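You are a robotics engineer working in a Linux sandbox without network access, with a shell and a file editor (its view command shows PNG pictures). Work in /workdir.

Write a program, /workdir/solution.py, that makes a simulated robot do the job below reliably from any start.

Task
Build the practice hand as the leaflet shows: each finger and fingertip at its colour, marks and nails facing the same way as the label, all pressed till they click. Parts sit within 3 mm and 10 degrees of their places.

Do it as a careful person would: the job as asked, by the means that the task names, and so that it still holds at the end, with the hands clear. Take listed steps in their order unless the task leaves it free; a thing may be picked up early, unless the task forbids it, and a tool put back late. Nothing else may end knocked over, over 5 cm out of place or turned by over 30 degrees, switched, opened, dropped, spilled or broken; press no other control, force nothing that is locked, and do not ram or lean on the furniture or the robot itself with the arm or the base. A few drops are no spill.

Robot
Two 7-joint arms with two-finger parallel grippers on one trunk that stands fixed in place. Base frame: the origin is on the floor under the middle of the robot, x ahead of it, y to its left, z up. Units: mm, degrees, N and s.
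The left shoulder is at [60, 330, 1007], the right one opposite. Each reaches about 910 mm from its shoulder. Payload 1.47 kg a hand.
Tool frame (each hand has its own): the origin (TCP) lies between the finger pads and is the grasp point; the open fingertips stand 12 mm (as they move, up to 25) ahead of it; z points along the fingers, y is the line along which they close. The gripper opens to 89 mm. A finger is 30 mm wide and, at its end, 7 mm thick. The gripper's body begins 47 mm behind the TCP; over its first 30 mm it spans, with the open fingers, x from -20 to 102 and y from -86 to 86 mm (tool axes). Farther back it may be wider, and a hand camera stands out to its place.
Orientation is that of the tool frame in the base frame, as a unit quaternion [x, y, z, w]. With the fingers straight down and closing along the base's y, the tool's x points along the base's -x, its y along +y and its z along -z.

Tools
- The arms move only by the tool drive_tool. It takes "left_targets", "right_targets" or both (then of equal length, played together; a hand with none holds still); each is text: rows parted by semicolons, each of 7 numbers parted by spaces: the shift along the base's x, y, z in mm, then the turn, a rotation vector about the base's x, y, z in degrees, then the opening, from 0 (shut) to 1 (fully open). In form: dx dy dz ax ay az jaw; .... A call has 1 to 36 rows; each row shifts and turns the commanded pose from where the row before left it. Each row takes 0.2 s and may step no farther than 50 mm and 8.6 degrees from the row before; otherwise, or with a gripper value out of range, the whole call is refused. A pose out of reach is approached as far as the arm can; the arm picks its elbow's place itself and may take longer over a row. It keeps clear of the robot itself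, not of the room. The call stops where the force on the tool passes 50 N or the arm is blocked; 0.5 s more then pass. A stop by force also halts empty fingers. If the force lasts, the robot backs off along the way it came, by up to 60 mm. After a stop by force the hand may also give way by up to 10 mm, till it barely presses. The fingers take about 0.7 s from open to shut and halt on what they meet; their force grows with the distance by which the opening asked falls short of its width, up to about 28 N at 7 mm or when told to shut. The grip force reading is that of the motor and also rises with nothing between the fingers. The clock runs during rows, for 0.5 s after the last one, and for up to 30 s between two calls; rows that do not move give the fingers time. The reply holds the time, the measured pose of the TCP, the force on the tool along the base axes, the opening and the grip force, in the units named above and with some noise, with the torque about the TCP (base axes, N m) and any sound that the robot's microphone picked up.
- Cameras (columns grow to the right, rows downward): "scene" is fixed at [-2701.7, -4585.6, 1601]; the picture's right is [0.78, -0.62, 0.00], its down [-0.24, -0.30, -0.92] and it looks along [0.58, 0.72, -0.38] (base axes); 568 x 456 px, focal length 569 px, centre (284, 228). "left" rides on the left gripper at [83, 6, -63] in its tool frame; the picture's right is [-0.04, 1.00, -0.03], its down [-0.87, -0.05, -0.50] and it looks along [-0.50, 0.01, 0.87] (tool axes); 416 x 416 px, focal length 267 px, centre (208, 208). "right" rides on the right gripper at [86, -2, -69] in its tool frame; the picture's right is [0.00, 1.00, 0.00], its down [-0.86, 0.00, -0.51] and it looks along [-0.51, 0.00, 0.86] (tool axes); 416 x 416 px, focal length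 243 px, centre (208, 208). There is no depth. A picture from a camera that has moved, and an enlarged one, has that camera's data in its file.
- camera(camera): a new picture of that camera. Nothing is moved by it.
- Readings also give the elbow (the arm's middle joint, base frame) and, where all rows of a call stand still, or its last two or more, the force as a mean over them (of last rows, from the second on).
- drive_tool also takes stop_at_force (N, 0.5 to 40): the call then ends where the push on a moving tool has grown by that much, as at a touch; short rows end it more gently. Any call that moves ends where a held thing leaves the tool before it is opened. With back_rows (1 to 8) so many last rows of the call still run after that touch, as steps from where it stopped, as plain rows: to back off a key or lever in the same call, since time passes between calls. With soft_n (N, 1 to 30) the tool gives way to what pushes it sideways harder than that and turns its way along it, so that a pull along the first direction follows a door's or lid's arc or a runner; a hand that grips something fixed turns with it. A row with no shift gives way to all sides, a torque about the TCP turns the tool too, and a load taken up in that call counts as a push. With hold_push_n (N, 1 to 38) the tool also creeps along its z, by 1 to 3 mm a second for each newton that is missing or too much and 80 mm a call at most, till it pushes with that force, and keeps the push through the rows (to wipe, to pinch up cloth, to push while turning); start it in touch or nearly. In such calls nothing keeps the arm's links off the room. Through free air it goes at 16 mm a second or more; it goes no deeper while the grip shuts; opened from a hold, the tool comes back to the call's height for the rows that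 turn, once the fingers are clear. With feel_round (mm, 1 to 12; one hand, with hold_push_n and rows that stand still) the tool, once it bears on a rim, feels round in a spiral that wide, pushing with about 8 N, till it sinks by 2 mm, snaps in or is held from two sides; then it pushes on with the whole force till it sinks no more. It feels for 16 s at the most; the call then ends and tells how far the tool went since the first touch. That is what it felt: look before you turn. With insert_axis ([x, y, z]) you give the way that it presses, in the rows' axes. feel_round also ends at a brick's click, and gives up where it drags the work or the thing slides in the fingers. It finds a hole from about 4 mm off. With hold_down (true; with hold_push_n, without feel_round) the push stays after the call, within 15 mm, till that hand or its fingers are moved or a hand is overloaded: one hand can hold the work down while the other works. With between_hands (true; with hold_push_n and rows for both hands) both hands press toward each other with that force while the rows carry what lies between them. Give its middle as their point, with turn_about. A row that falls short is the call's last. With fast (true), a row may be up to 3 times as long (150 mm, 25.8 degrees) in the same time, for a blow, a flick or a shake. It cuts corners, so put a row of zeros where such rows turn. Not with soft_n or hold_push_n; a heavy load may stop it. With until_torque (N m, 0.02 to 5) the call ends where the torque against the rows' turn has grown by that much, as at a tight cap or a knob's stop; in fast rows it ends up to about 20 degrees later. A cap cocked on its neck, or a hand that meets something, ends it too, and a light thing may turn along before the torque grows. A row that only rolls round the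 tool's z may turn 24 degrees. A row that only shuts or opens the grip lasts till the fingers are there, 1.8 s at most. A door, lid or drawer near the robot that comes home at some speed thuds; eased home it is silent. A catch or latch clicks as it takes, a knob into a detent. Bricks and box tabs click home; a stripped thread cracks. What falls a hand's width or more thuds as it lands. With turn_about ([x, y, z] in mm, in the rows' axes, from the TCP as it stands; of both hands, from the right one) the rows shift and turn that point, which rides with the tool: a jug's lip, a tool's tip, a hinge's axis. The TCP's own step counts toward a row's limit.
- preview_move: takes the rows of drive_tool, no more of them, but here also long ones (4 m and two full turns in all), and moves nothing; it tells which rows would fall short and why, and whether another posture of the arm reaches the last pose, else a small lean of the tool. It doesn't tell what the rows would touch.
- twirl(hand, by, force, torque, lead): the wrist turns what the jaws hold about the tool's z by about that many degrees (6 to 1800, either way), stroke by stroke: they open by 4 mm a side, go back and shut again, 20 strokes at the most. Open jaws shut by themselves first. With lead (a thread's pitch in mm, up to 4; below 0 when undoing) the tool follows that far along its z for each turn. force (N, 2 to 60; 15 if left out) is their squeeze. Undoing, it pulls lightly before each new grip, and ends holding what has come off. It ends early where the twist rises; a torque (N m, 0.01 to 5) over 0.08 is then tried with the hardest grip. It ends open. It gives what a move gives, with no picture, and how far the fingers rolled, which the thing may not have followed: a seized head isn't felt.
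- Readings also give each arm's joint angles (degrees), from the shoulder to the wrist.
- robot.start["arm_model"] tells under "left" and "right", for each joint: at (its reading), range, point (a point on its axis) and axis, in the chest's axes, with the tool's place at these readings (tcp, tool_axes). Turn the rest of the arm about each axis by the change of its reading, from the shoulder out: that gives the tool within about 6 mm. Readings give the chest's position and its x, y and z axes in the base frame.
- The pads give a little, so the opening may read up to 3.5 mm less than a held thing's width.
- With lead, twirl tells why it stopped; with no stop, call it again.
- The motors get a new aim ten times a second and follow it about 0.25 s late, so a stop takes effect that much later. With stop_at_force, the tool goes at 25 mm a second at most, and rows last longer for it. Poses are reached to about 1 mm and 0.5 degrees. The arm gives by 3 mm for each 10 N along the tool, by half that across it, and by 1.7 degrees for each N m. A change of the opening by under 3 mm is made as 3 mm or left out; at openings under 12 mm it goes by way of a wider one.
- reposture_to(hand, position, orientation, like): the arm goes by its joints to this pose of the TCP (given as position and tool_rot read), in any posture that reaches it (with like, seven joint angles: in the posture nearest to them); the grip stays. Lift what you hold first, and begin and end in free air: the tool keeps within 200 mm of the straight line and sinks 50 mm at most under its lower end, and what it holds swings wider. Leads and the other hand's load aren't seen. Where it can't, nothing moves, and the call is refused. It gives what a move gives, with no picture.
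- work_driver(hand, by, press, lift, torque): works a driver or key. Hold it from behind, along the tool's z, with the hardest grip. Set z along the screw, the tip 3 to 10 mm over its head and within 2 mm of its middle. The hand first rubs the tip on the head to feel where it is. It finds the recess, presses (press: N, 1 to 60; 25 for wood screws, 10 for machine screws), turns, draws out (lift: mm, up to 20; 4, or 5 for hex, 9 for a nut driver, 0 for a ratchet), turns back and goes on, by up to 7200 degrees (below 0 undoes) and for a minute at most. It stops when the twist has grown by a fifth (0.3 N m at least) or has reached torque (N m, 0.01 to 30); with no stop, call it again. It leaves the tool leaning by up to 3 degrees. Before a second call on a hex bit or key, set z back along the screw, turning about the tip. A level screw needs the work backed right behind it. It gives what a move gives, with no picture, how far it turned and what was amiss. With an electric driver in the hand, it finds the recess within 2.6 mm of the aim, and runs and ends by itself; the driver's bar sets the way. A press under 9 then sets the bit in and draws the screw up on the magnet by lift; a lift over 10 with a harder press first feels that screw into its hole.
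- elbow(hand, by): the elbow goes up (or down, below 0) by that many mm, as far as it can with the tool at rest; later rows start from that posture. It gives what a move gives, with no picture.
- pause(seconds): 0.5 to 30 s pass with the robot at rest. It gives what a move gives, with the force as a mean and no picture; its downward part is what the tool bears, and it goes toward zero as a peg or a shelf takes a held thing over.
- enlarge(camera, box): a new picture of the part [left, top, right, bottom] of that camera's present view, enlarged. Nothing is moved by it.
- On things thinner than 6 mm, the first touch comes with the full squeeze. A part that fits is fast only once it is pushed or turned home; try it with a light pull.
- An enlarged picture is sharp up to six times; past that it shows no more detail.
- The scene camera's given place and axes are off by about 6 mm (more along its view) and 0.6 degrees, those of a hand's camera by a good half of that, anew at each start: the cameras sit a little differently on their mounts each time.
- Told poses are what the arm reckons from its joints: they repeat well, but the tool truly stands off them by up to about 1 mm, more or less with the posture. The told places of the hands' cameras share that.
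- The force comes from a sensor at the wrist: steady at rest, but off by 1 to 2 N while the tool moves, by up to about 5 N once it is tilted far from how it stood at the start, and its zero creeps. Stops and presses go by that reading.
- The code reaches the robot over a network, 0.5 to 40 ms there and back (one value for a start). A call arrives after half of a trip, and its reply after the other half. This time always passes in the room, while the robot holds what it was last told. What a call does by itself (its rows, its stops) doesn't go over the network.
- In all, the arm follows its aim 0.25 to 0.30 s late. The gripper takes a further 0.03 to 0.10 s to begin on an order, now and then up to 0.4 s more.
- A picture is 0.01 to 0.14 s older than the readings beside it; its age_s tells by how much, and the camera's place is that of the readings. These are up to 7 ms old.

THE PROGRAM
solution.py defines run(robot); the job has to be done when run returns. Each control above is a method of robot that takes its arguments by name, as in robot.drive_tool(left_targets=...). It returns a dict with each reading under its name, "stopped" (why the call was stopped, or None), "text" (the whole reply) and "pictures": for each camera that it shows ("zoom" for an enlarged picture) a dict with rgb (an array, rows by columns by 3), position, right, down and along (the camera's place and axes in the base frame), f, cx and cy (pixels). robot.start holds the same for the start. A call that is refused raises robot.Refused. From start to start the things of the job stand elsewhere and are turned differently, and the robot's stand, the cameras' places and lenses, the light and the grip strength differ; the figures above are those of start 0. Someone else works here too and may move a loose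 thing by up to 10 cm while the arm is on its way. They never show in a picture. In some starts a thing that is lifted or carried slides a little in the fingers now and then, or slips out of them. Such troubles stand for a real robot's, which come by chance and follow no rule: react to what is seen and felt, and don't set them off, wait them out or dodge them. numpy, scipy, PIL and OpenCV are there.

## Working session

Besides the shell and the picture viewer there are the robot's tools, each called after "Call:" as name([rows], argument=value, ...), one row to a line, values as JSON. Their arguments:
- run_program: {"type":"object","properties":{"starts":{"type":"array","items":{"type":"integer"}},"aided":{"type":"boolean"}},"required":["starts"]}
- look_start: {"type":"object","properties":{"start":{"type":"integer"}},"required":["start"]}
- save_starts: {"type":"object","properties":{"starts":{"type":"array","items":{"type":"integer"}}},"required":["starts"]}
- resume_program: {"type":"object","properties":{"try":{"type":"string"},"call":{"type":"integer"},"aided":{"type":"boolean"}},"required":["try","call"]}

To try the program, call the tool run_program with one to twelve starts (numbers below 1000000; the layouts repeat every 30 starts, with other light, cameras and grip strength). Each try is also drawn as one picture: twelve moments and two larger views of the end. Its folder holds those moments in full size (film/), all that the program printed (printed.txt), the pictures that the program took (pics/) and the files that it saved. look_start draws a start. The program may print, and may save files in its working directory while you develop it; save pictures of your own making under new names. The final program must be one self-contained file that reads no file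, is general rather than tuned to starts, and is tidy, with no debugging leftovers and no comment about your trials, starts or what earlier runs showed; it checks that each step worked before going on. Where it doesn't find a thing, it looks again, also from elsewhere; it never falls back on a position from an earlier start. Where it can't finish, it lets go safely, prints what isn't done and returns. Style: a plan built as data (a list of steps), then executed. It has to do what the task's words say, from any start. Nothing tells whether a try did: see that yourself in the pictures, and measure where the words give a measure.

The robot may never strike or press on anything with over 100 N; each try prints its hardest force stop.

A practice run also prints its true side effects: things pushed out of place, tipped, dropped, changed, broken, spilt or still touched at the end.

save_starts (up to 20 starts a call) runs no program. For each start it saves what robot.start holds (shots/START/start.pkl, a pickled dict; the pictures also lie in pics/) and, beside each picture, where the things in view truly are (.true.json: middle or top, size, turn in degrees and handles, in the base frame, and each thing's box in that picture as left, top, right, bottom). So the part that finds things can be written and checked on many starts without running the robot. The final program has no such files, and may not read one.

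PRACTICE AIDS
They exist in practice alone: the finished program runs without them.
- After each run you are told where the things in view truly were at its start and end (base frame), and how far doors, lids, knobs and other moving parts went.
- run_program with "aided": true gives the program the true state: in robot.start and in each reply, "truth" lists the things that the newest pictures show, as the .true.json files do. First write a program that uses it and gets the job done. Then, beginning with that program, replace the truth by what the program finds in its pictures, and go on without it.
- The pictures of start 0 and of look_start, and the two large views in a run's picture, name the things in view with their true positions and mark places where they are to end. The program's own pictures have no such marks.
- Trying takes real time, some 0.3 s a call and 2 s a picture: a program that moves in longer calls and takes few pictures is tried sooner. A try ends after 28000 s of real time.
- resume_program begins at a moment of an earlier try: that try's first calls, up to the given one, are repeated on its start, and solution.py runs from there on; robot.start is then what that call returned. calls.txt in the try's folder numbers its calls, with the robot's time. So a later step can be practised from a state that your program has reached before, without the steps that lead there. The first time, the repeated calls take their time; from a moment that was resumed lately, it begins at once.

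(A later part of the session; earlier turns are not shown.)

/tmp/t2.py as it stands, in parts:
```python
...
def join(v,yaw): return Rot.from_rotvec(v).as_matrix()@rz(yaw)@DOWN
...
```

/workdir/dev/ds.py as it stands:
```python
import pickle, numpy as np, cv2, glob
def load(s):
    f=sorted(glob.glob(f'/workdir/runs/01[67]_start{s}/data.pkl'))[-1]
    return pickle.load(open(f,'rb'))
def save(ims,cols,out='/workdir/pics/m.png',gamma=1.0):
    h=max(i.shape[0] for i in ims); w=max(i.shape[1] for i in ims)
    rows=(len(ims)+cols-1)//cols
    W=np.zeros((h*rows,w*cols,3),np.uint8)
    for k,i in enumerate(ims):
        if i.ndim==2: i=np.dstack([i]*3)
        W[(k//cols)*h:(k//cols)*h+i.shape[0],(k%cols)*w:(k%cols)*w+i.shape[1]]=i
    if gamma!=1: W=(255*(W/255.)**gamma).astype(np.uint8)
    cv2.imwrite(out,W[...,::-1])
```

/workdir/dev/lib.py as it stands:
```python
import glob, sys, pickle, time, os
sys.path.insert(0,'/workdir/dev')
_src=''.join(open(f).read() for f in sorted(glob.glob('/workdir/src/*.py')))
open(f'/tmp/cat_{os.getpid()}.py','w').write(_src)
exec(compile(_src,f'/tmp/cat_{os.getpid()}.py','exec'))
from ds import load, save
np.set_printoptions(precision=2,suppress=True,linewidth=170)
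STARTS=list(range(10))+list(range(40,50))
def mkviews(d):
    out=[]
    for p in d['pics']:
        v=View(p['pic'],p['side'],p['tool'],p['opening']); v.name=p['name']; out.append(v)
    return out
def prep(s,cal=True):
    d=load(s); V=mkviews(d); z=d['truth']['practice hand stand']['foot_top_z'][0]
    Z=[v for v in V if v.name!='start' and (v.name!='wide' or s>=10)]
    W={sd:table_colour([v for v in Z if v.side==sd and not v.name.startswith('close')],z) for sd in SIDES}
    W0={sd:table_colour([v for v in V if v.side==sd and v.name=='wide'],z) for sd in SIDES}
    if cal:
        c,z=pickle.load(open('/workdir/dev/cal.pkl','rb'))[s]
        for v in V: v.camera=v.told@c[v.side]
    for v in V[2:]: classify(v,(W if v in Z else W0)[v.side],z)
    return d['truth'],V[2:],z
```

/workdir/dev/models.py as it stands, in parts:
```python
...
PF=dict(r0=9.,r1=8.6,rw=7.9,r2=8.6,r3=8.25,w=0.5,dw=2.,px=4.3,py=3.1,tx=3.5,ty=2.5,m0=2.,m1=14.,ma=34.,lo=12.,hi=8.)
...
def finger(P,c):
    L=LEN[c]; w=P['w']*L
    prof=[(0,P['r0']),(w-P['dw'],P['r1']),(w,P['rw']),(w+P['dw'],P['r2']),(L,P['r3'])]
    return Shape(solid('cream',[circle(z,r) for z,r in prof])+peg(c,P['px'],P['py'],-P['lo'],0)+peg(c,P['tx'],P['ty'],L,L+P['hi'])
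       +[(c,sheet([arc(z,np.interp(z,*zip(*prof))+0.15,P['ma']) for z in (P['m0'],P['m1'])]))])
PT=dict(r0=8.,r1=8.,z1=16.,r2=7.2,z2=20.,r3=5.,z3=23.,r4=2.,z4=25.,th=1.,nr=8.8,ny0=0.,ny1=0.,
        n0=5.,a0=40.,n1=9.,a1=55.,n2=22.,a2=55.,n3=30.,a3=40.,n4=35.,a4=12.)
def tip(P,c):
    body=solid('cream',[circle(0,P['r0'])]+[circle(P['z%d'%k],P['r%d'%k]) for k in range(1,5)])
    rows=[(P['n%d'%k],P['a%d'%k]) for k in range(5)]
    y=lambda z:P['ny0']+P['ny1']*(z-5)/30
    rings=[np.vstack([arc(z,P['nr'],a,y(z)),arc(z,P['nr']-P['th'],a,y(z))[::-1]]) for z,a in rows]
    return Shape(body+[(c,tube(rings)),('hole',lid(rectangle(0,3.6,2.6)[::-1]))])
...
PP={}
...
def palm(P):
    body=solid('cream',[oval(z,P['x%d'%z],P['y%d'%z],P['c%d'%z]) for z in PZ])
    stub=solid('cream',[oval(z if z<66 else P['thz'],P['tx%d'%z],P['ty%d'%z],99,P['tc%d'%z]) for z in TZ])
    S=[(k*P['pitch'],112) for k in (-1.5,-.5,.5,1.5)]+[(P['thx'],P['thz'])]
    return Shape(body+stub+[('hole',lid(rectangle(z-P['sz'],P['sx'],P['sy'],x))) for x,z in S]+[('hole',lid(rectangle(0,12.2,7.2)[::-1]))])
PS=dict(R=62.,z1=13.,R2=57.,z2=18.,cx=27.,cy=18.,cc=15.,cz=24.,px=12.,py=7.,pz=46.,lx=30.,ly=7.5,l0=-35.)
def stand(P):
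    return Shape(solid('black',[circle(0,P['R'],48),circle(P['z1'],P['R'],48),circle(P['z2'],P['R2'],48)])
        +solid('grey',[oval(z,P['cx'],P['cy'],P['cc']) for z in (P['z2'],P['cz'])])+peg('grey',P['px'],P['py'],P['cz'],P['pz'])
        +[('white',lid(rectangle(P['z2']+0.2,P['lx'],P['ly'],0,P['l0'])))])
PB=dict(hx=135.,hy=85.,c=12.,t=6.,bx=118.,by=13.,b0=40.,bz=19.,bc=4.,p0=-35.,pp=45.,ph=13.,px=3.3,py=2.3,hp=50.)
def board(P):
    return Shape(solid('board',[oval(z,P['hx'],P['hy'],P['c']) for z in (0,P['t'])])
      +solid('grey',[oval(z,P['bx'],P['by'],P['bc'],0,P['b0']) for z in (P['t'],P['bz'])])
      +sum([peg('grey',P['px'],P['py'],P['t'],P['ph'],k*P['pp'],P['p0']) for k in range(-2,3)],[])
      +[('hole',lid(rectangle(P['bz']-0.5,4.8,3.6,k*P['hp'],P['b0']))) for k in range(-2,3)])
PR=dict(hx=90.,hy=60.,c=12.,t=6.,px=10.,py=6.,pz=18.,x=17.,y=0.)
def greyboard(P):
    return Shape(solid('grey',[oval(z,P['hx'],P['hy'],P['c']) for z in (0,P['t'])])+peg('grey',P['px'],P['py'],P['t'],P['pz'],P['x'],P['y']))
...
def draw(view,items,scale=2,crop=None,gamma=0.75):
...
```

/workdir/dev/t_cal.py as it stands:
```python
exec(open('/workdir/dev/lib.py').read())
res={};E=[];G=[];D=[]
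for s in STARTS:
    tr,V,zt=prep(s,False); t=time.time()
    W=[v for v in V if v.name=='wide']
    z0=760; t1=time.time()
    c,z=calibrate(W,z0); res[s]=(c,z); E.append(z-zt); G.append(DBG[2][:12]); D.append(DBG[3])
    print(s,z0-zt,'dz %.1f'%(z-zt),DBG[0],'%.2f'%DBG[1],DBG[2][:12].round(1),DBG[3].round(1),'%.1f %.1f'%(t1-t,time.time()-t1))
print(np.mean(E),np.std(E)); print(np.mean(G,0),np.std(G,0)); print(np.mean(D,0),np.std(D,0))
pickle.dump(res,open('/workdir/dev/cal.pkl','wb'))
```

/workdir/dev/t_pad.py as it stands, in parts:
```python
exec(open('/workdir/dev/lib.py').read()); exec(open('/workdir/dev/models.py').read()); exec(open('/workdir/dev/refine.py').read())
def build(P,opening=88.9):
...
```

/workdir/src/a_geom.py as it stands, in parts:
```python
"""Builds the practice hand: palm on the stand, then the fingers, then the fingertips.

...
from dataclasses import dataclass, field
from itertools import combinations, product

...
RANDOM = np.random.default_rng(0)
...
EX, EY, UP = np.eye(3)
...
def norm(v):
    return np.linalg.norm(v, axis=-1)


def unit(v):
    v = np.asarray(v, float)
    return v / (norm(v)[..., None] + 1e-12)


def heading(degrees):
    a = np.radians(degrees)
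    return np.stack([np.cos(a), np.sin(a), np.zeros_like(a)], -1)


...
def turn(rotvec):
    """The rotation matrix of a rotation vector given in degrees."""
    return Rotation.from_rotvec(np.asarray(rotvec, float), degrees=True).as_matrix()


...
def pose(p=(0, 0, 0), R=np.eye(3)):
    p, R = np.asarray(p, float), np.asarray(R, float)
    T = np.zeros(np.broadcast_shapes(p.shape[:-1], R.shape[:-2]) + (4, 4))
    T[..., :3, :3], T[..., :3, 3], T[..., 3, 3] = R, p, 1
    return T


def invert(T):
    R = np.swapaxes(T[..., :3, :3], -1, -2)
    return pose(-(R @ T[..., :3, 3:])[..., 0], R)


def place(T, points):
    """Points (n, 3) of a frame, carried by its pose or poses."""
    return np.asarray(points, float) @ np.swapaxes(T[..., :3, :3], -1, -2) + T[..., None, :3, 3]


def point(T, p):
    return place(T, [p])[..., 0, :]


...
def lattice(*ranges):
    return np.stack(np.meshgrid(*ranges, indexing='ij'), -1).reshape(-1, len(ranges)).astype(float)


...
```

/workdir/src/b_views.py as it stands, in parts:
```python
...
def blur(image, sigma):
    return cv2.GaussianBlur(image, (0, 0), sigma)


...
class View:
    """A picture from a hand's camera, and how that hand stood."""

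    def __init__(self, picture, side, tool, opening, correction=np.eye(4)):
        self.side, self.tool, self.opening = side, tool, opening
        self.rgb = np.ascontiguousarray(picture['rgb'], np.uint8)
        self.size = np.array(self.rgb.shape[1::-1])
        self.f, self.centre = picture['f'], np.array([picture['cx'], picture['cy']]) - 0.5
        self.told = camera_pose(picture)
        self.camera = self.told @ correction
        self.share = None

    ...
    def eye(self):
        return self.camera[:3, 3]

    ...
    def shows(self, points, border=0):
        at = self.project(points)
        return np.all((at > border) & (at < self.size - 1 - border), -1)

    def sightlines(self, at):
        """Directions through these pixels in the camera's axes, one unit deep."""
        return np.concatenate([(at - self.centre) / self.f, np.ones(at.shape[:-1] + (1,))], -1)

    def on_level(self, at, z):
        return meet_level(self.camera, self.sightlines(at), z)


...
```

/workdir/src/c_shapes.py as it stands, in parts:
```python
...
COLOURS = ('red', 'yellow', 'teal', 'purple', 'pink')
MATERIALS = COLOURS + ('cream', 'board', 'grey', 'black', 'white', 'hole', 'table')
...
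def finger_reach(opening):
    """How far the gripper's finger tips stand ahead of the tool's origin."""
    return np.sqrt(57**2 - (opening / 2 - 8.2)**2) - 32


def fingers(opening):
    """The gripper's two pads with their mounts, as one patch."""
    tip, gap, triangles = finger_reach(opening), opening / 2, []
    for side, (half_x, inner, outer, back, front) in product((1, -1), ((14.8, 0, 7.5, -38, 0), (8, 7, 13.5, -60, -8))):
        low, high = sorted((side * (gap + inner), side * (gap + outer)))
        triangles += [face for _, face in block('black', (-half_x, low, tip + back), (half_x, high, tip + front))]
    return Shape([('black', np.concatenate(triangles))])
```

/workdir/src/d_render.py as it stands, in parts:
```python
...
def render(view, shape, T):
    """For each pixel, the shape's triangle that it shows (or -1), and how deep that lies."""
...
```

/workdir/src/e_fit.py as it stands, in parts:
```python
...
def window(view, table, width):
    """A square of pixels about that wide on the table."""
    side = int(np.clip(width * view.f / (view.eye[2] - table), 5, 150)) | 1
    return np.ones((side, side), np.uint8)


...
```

```bash
cd /workdir && python - <<'EOF'
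s=open('src/c_shapes.py').read()
s=s.replace("finger_reach(opening), opening / 2, []","finger_reach(opening), opening / 2 + 0.5, []").replace("(8, 7, 13.5, -60, -8)","(8, 7, 13.7, -60, -10)")
open('src/c_shapes.py','w').write(s)
EOF
cat > src/g_find.py <<'EOF'


# ---------------------------------------------------------------- finding a shape in the views

GAIN = np.array([{'cream': 1, 'board': 0.3, 'grey': 1.5, 'black': 0.5, 'white': 3, 'hole': 0.5}.get(name, 3) for name in MATERIALS])


@dataclass
class Specks:
    """For each of many directions: points that a shape shows from there, and a ring of points around it.

    The worth of a point is the area it stands for; the ring's is negative."""
    directions: np.ndarray
    points: np.ndarray
    material: np.ndarray
    worth: np.ndarray


@cache
def specks(shape, count=24, size=72):
    k = np.arange(64)
    height = 1 - (k + 0.5) / 32
    directions = heading(k * 137.508) * np.sqrt(1 - height**2)[:, None] + height[:, None] * UP
    grain, far = 2.4 * shape.radius / size, 12 * shape.radius
    kinds, rows = list(dict.fromkeys(shape.material)), []
    for direction in directions:
        view = View(dict(rgb=np.zeros((size, size, 3)), f=far / grain, cx=size / 2, cy=size / 2, along=-direction,
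                         right=np.cross(direction, (0.1, 0.2, 1)), position=shape.middle + far * direction))
        face, depth = render(view, shape, np.eye(4))
        outside, nearest = ndimage.distance_transform_edt(face < 0, return_indices=True)
        regions = [((face >= 0) & (shape.material[face] == kind), kind, GAIN[kind]) for kind in kinds]
        row = []
        for region, kind, gain in regions + [((outside > 1.2) & (outside < 3.7), kinds[0], -0.7 * GAIN[kinds[0]])]:
            at = np.argwhere(region)
            worth = gain * len(at) * grain**2 / count
            at = RANDOM.permutation(at)[np.arange(count) % len(at)] if len(at) else np.zeros((count, 2), int)
            points = place(view.camera, view.sightlines(at[:, ::-1]) * depth[tuple(nearest)][tuple(at.T)][:, None])
            row.append(np.column_stack([points, np.full(count, kind), np.full(count, worth)]))
        rows.append(np.concatenate(row))
    rows = np.array(rows, np.float32)
    return Specks(directions, rows[..., :3], rows[..., 3].astype(int), rows[..., 4])


def evidence(shape, poses, views, covers):
    """For each pose: how much the views speak for it, and how much they could at best."""
    model, total, most = specks(shape), np.zeros(len(poses)), np.zeros(len(poses))
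    middles = point(poses, shape.middle)
    for view, cover in zip(views, covers):
        seen = np.flatnonzero(view.shows(middles, -40))
        local = (invert(view.camera) @ poses[seen]).astype(np.float32)
        k = ((point(invert(local), (0, 0, 0)) - shape.middle) @ model.directions.T).argmax(1)
        points = model.points[k] @ local[:, :3, :3].swapaxes(1, 2) + local[:, None, :3, 3]
        at = (view.pixels(points) + 0.5).astype(int)
        inside = np.clip(at, 0, view.size - 1)
        pixel = inside[..., 1] * view.size[0] + inside[..., 0]
        worth = model.worth[k] * (np.all(at == inside, -1) & (cover.ravel()[pixel] > points[..., 2] - 4))
        share = view.share.ravel()[pixel * len(MATERIALS) + model.material[k]] / 255
        total[seen] += np.sum(worth * np.where(worth > 0, 2 * share - 1, share), 1)
        most[seen] += np.sum(np.maximum(worth, 0), 1)
    return total, most


def seeds(view, cover, signs, table):
    """Pixels around which each sign's material has at least its share within its width."""
    good = cover > 50
    for material, width, share in signs:
        good &= cv2.blur(view.share[..., MATERIALS.index(material)], window(view, table, width).shape) > 255 * share
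    return np.argwhere(good)[:, ::-1]


def guesses(thing, views, covers, ground, count):
    """Resting poses that put a point of the thing's telling material on a pixel of that material."""
    model, kind = specks(thing.shape), MATERIALS.index(thing.signs[0][0])
    anchors, found = model.points[(model.material == kind) & (model.worth > 0)], [np.zeros((0, 4, 4))]
    pixels = [seeds(view, cover, thing.signs, ground.table) for view, cover in zip(views, covers)]
    weights = np.sqrt([len(at) for at in pixels])
    for view, at, n in zip(views, pixels, (count * weights / max(weights.sum(), 1)).astype(int)):
        if n:
            T = pose(R=turn(RANDOM.uniform(0, 360, (n, 1)) * UP) @ RANDOM.choice(thing.rests, n))
            anchor, at = (T[:, :3, :3] @ RANDOM.choice(anchors, n)[..., None])[..., 0], RANDOM.choice(at, n)
            T[:, 2, 3] = ground.table - place(T, thing.hull)[..., 2].min(1)
            for _ in range(2):
                T[:, :3, 3] = view.on_level(at, T[:, 2, 3] + anchor[:, 2]) - anchor
                T[:, 2, 3] -= ground.gap(thing, T)
            found.append(T)
    return np.concatenate(found)


def climb(thing, poses, worth, keep=160):
    """The best poses after a search uphill in worth from the most promising ones."""
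    values, size = worth(poses), thing.shape.radius
    for scale in (1, 1, 0.7, 0.7, 0.5, 0.5, 0.35, 0.25, 0.15):
        best = np.argsort(-values)[:keep]
        poses, values, keep = poses[best], values[best], max(int(keep * 0.65), 12)
        jolt = scale * RANDOM.normal(size=(len(poses), 14, 6)) * (RANDOM.random((len(poses), 14, 6)) < 0.6)
        tipping = 0 if thing.flat else 1
        R = turn((jolt[..., 3:] * [7 * tipping, 7 * tipping, 15]).reshape(-1, 3)).reshape(-1, 14, 3, 3) @ poses[:, None, :3, :3]
        if thing.round:
            R = R @ turn(scale * RANDOM.normal(size=(R.size // 9, 1)) * 35 * UP).reshape(R.shape)
        middles = point(poses, thing.shape.middle)[:, None] + jolt[..., :3] * (1.5 + size / 14) * [1, 1, 0.6 * tipping]
        tried = pose(middles - R @ thing.shape.middle, R)
        gained = worth(tried.reshape(-1, 4, 4)).reshape(-1, 14)
        best = np.arange(len(poses)), gained.argmax(1)
        better = gained[best] > values
        poses[better], values[better] = tried[best][better], gained[best][better]
    return poses[np.argsort(-values)]


def agreement(shape, T, views, covers):
    """How much the views speak for this pose, pixel by pixel, and how much they could at best."""
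    total = most = 0
    for view, cover in zip(views, covers):
        face, depth = render(view, shape, T)
        seen = (face >= 0) & (depth < cover + 0.5)
        material = shape.material[face[seen]]
        worth = GAIN[material] * (depth[seen] / view.f)**2
        total += worth @ (view.share[seen][np.arange(len(material)), material] / 127.5 - 1)
        most += worth.sum()
    return total, most
EOF
python - <<'EOF'
s=open('/workdir/src/b_views.py').read()
s=s.replace("def __init__(self, picture, side, tool, opening, correction=np.eye(4)):","def __init__(self, picture, side=None, tool=None, opening=None, correction=np.eye(4)):")
open('/workdir/src/b_views.py','w').write(s)
s=open('/workdir/src/a_geom.py').read()
s=s.replace("from itertools","from functools import cache\nfrom itertools")
open('/workdir/src/a_geom.py','w').write(s)
EOF
cat >> dev/models.py <<'EOF'
from types import SimpleNamespace as NS
LYING=turn([[90,0,0]])[0]@turn(np.arange(0,360,15)[:,None]*UP)
def mk(name,shape,signs,rests,flat=False,rnd=False):
    from scipy.spatial import ConvexHull
    pts=np.unique(shape.corners.reshape(-1,3).round(2),axis=0); dirs=unit(lattice(*[range(-2,3)]*3)); hull=pts[np.unique((pts@dirs.T).argmax(0))]
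    return NS(name=name,shape=shape,signs=signs,rests=np.array(rests),flat=flat,round=rnd,hull=hull,pose=None)
FN=dict(red='plastic thumb',yellow='plastic index finger',teal='plastic long finger',purple='plastic ring finger',pink='plastic little finger')
def things():
    T=[mk('pink parts board',board(PB),[('board',30,0.9)],[np.eye(3)],True),
       mk('practice hand stand',stand(PS),[('white',8,0.6),('black',45,0.5)],[np.eye(3)],True),
       mk('plastic palm',palm(PP),[('cream',16,0.85)],turn([[0,0,0],[90,0,0],[-90,0,0]])),
       mk('grey parts board',greyboard(PR),[('grey',25,0.8)],[np.eye(3)],True)]
    R=list(LYING)+[np.eye(3)]*12
    T+=[mk(FN[c],finger(PF,c),[(c,3,0.5),('cream',22,0.1)],R,rnd=True) for c in COLOURS]
    T+=[mk(c+' fingertip',tip(PT,c),[(c,3,0.5),('cream',22,0.1)],R,rnd=True) for c in COLOURS]
    return T
class Ground:
    def __init__(s,z): s.table=z; s.boards=[]
    def height(s,p):
        h=np.full(p.shape[:-1],s.table)
        for b in s.boards:
            l=(p-b.pose[:3,3])@b.pose[:3,:3]; h=np.where(np.all(abs(l[...,:2])<b.shape.high[:2],-1),s.table+6,h)
        return h
    def gap(s,t,T):
        p=place(T,t.hull); return (p[...,2]-(s.table if t.flat else s.height(p))).min(-1)
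EOF
cat > dev/t_find.py <<'EOF'
exec(open('/workdir/dev/lib.py').read()); exec(open('/workdir/dev/models.py').read())
if os.path.exists('dev/params.py'): exec(open('dev/params.py').read())
TH=things(); t=time.time()
for th in TH: specks(th.shape)
print('specks',time.time()-t)
for s in map(int,sys.argv[1:]):
    tr,V,z=prep(s); G=Ground(z); t0=time.time()
    S=[v for v in V if not v.name.startswith('close')]
    base={v:render(v,fingers(v.opening),v.tool)[1] for v in V}; hide={v:base[v].copy() for v in V}
    line=[]; out={}
    for th in TH:
        vs=[v for v in S if (v.name=='wide' if not th.round else v.name=='board')]; cs=[hide[v] for v in vs]
        def worth(P):
            e,m=evidence(th.shape,P,vs,cs); return e-abs(e)*(1-1/(1+(G.gap(th,P)/12)**2))
        P=guesses(th,vs,cs,G,3000)
        if not len(P): line.append(th.name+' NONE'); continue
        T=climb(th,P,worth)[0]
        lee=(8,8,1.5,.2,.2,10) if th.flat else (8,8,8,20,20,20)
        vs=[v for v in S if v.shows(point(T,th.shape.middle),-30) and (v.name!='wide' or not th.round)]; cs=[base[v] for v in vs]
        T1=fit(th.shape,T,vs,cs,lee); a,m=agreement(th.shape,T1,vs,cs)
        th.pose=T1; out[th.name]=T1
        if 'board' in th.name: G.boards.append(th)
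        for v in V:
            f,dp=render(v,th.shape,T1); base[v]=np.minimum(base[v],dp); hide[v]=np.minimum(hide[v],dp if 'board' in th.name else np.where(f>=0,0,1e4))
        e=point(T1,th.shape.middle)-tr[th.name]['centre'] if th.name in tr else np.zeros(3)*np.nan
        line.append('%s %.0f/%.1f q%.2f'%(th.name.replace('plastic ','').replace(' parts','').replace('practice hand ','').replace(' fingertip','T').replace(' finger',''),norm(point(T,th.shape.middle)-point(T1,th.shape.middle)),norm(e),a/max(m,1))+('!!' if not norm(e)<5 else ''))
    print(s,'%.0fs'%(time.time()-t0),' | '.join(line),flush=True)
    pickle.dump(out,open(f'/tmp/found_{s}.pkl','wb'))
EOF
export OMP_NUM_THREADS=1 OPENBLAS_NUM_THREADS=1; python dev/t_cal.py | tail -3; python dev/t_find.py 0 1 2 3 4 & python dev/t_find.py 40 41 42 43 44; wait
```

```text
-0.5119994911786648 0.936004893299781
[-0.43  0.29  0.43 -0.04  0.12  0.01  0.36  0.8  -1.5   0.01  0.04 -0.07] [2.1  2.06 4.63 0.21 0.18 0.24 2.09 2.16 4.08 0.15 0.21 0.26]
[-0.12  0.4   0.06  0.08  0.46  0.08] [0.27 0.37 0.41 0.18 0.26 0.36]
specks 0.797126054763794
40 6s pink board 2/1.7 q0.41 | stand 3/1.3 q0.44 | palm 4/2.2 q0.62 | grey board 1/260.1 q0.68!! | thumb 3/2.9 q0.26 | index 1/1.5 q0.53 | long 2/3.6 q0.10 | ring 2/2.1 q0.26 | little 2/1.5 q0.02 | redT 1/2.3 q0.37 | yellowT 2/0.9 q0.42 | tealT 2/2.2 q0.42 | purpleT 1/1.5 q0.22 | pinkT 0/260.5 q-0.15!!
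specks 0.7909789085388184
0 7s pink board 2/1.8 q0.34 | stand 3/2.2 q0.67 | palm 8/11.4 q0.73!! | grey board 5/4.8 q0.60 | thumb 2/2.3 q0.59 | index 3/2.2 q0.77 | long 2/1.1 q0.59 | ring 2/0.8 q0.54 | little 2/96.9 q-0.31!! | redT 2/1.7 q0.64 | yellowT 2/3.2 q0.34 | tealT 2/3.3 q0.33 | purpleT 4/5.1 q0.26!! | pinkT 2/61.4 q-0.44!!
41 6s pink board 5/1.5 q0.38 | stand 4/1.5 q0.37 | palm 2/591.3 q0.38!! | grey board 7/834.5 q0.55!! | thumb 1/1.2 q0.38 | index 2/2.0 q0.67 | long 2/2.2 q0.32 | ring 1/1.7 q0.38 | little 1/3.0 q0.14 | redT 2/3.7 q0.04 | yellowT 3/1.1 q0.66 | tealT 1/1.4 q0.68 | purpleT 7/5.9 q0.06!! | pinkT 4/48.7 q-0.03!!
1 6s pink board 3/6.8 q0.25!! | stand 2/696.3 q-0.09!! | palm 8/626.7 q-0.84!! | grey board 1/744.4 q0.13!! | thumb 2/0.7 q0.01 | index 0/1.5 q0.47 | long 0/6.7 q-0.19!! | ring 2/2.0 q0.03 | little 2/2.0 q0.06 | redT 2/1.8 q0.29 | yellowT 4/3.2 q-0.02 | tealT 2/3.1 q0.29 | purpleT 2/1.5 q0.17 | pinkT 1/2.5 q0.12
42 7s pink board 2/1.4 q0.37 | stand 2/0.4 q0.69 | palm 6/17.8 q0.36!! | grey board 1/833.8 q0.62!! | thumb 1/2.4 q0.09 | index 2/2.7 q0.37 | long 2/1.4 q0.36 | ring 1/1.9 q0.24 | little 2/1.5 q-0.13 | redT 2/2.4 q0.26 | yellowT 2/1.3 q0.41 | tealT 2/1.8 q0.26 | purpleT 1/1.3 q0.40 | pinkT 0/72.7 q-0.62!!
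2 7s pink board 4/1.6 q0.25 | stand 2/1.6 q0.51 | palm 3/2.5 q0.64 | grey board 6/0.7 q0.64 | thumb 3/1.2 q0.39 | index 5/5.6 q0.43!! | long 1/1.4 q0.66 | ring 2/1.9 q0.26 | little 2/3.1 q0.13 | redT 2/1.7 q0.05 | yellowT 1/2.1 q0.61 | tealT 1/1.3 q0.58 | purpleT 3/3.5 q0.06 | pinkT 3/2.5 q0.04
43 7s pink board 3/2.1 q0.44 | stand 2/1.6 q0.53 | palm 5/3.4 q0.18 | grey board 4/13.7 q0.69!! | thumb 1/1.4 q0.52 | index 2/1.4 q0.53 | long 2/3.7 q0.40 | ring 3/1.0 q0.30 | little 2/1.8 q0.18 | redT 1/1.1 q-0.10 | yellowT 1/3.3 q0.53 | tealT 5/5.2 q0.44!! | purpleT 4/4.9 q0.23 | pinkT 5/3.1 q-0.13
3 7s pink board 4/1.6 q0.39 | stand 3/0.6 q0.49 | palm 0/665.5 q0.56!! | grey board 2/28.3 q0.26!! | thumb 1/1.0 q0.34 | index 1/0.4 q0.41 | long 4/1.5 q0.03 | ring 2/1.6 q0.01 | little 1/2.6 q0.13 | redT 2/101.9 q-0.21!! | yellowT 3/2.3 q0.13 | tealT 2/1.1 q0.24 | purpleT 1/1.5 q0.21 | pinkT 1/1.9 q0.05
44 8s pink board 1/0.9 q0.41 | stand 1/1.5 q0.52 | palm 6/9.9 q0.23!! | grey board 0/43.7 q0.37!! | thumb 2/1.7 q0.15 | index 1/0.6 q0.67 | long 1/1.4 q0.29 | ring 3/3.7 q0.17 | little 3/3.0 q-0.00 | redT 2/0.9 q0.27 | yellowT 2/1.3 q0.37 | tealT 1/0.7 q0.35 | purpleT 2/2.3 q0.10 | pinkT 0/54.3 q-0.33!!
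4 7s pink board 4/5.0 q0.34 | stand 2/0.3 q0.57 | palm 2/554.9 q0.08!! | grey board 2/16.6 q0.55!! | thumb 1/1.1 q0.38 | index 2/1.8 q0.55 | long 1/2.2 q0.52 | ring 2/1.4 q0.29 | little 3/127.1 q-0.64!! | redT 3/2.2 q0.43 | yellowT 2/3.5 q0.49 | tealT 3/1.4 q0.50 | purpleT 3/4.0 q-0.01 | pinkT 3/3.6 q0.06
```

```bash
cd /workdir && cat > dev/t_inst.py <<'EOF'
exec(open('/workdir/dev/lib.py').read()); exec(open('/workdir/dev/models.py').read())
if os.path.exists('dev/params.py'): exec(open('dev/params.py').read())
TH=things()
for s in map(int,sys.argv[1:]):
    tr,V,z=prep(s); out={}; line=[]
    base={v:render(v,fingers(v.opening),v.tool)[1] for v in V}
    for th in TH:
        if th.name not in tr: continue
        t=tr[th.name]; c=np.array(t['centre'])
        vs=[v for v in V if v.shows(c,-30) and (v.name!='wide' or not th.round)]; cs=[base[v] for v in vs]
        if th.round:
            R=np.array([np.eye(3)]*600) if t['tilt']<20 else RANDOM.choice(LYING,600)
            R=turn((t['yaw']+(180*RANDOM.integers(0,2,600) if t['tilt']>20 else np.zeros(600)))[:,None]*UP)@R
        elif 'palm' in th.name and t['tilt']>20: R=turn(RANDOM.uniform(0,360,(600,1))*UP)@RANDOM.choice(th.rests[1:],600)
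        else: R=turn((t['yaw']+np.zeros(600))[:,None]*UP)
        P=pose(c-R@th.shape.middle,R)
        def worth(P):
            e,m=evidence(th.shape,P,vs,cs); return e-abs(e)*(norm(point(P,th.shape.middle)-c)/8)**2
        T=climb(th,P,worth,40)[0] if not th.flat else P[0]
        if th.flat: T[2,3]=z
        T=fit(th.shape,T,vs,cs,(8,8,1.5,.2,.2,10) if th.flat else (8,8,8,20,20,20)); a,m=agreement(th.shape,T,vs,cs); out[th.name]=T
        line.append('%.1f q%.2f'%(norm(point(T,th.shape.middle)-c),a/max(m,1)))
        for v in V: base[v]=np.minimum(base[v],render(v,th.shape,T)[1])
    print(s,' | '.join(line),flush=True); pickle.dump(out,open(f'/workdir/dev/inst_{s}.pkl','wb'))
EOF
cat > dev/t_show.py <<'EOF'
exec(open('/workdir/dev/lib.py').read()); exec(open('/workdir/dev/models.py').read())
if os.path.exists('dev/params.py'): exec(open('dev/params.py').read())
TH={t.name:t for t in things()}; ims=[]; what=sys.argv[1]; n=int(sys.argv[2])
for s in map(int,sys.argv[3:]):
    tr,V,z=prep(s); I=pickle.load(open(f'dev/inst_{s}.pkl','rb')); k=0
    for v in V:
        if what in v.name and k<n and not (what=='plastic' and 'palm' in v.name):
            k+=1
            if v.name.startswith('close'): ims.append(draw(v,[(TH[v.name[6:]].shape,I[v.name[6:]])],2 if 'tip' not in what else 2,380 if 'tip' in what else 520))
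            else: ims.append(draw(v,[(TH[m].shape,I[m]) for m in I],1,gamma=0.9))
save(ims,4 if ims[0].shape[0]<450 else 3)
EOF
export OMP_NUM_THREADS=1 OPENBLAS_NUM_THREADS=1; python dev/t_inst.py 0 1 2 3 4 5 6 7 8 9 >/tmp/a & python dev/t_inst.py 40 41 42 43 44 45 46 47 48 49 > /tmp/b; wait; cat /tmp/a | head -4; python dev/t_show.py fingertip 4 3 0 8 41; cp pics/m.png pics/m2.png;  python dev/t_show.py palm 2 3 0 8 41 4 2
```

```text
0 1.6 q0.33 | 2.2 q0.67 | 6.9 q0.71 | 1.7 q0.66 | 0.8 q0.63 | 0.8 q0.67 | 2.0 q0.56 | 1.6 q0.52 | 1.6 q0.03 | 2.0 q0.60 | 0.5 q0.74 | 1.3 q0.40 | 0.9 q0.48 | 2.1 q-0.10
1 2.0 q0.28 | 1.5 q0.13 | 3.5 q-0.18 | 2.0 q-0.34 | 1.1 q0.08 | 1.7 q0.48 | 3.4 q-0.02 | 4.4 q0.01 | 2.0 q0.05 | 2.1 q0.25 | 2.0 q0.19 | 2.5 q0.41 | 2.2 q0.31 | 3.2 q0.20
2 1.7 q0.26 | 1.7 q0.51 | 0.7 q0.70 | 0.7 q0.63 | 3.4 q0.26 | 1.8 q0.71 | 1.4 q0.66 | 2.0 q0.21 | 1.3 q0.13 | 2.8 q0.07 | 1.8 q0.54 | 1.5 q0.54 | 1.6 q0.29 | 1.6 q0.15
3 1.7 q0.40 | 0.7 q0.49 | 2.1 q-0.24 | 0.6 q0.72 | 1.6 q0.31 | 0.4 q0.28 | 2.3 q-0.05 | 1.4 q0.05 | 3.3 q0.03 | 3.8 q-0.59 | 2.1 q0.20 | 0.9 q0.29 | 0.3 q0.24 | 2.8 q0.06
```

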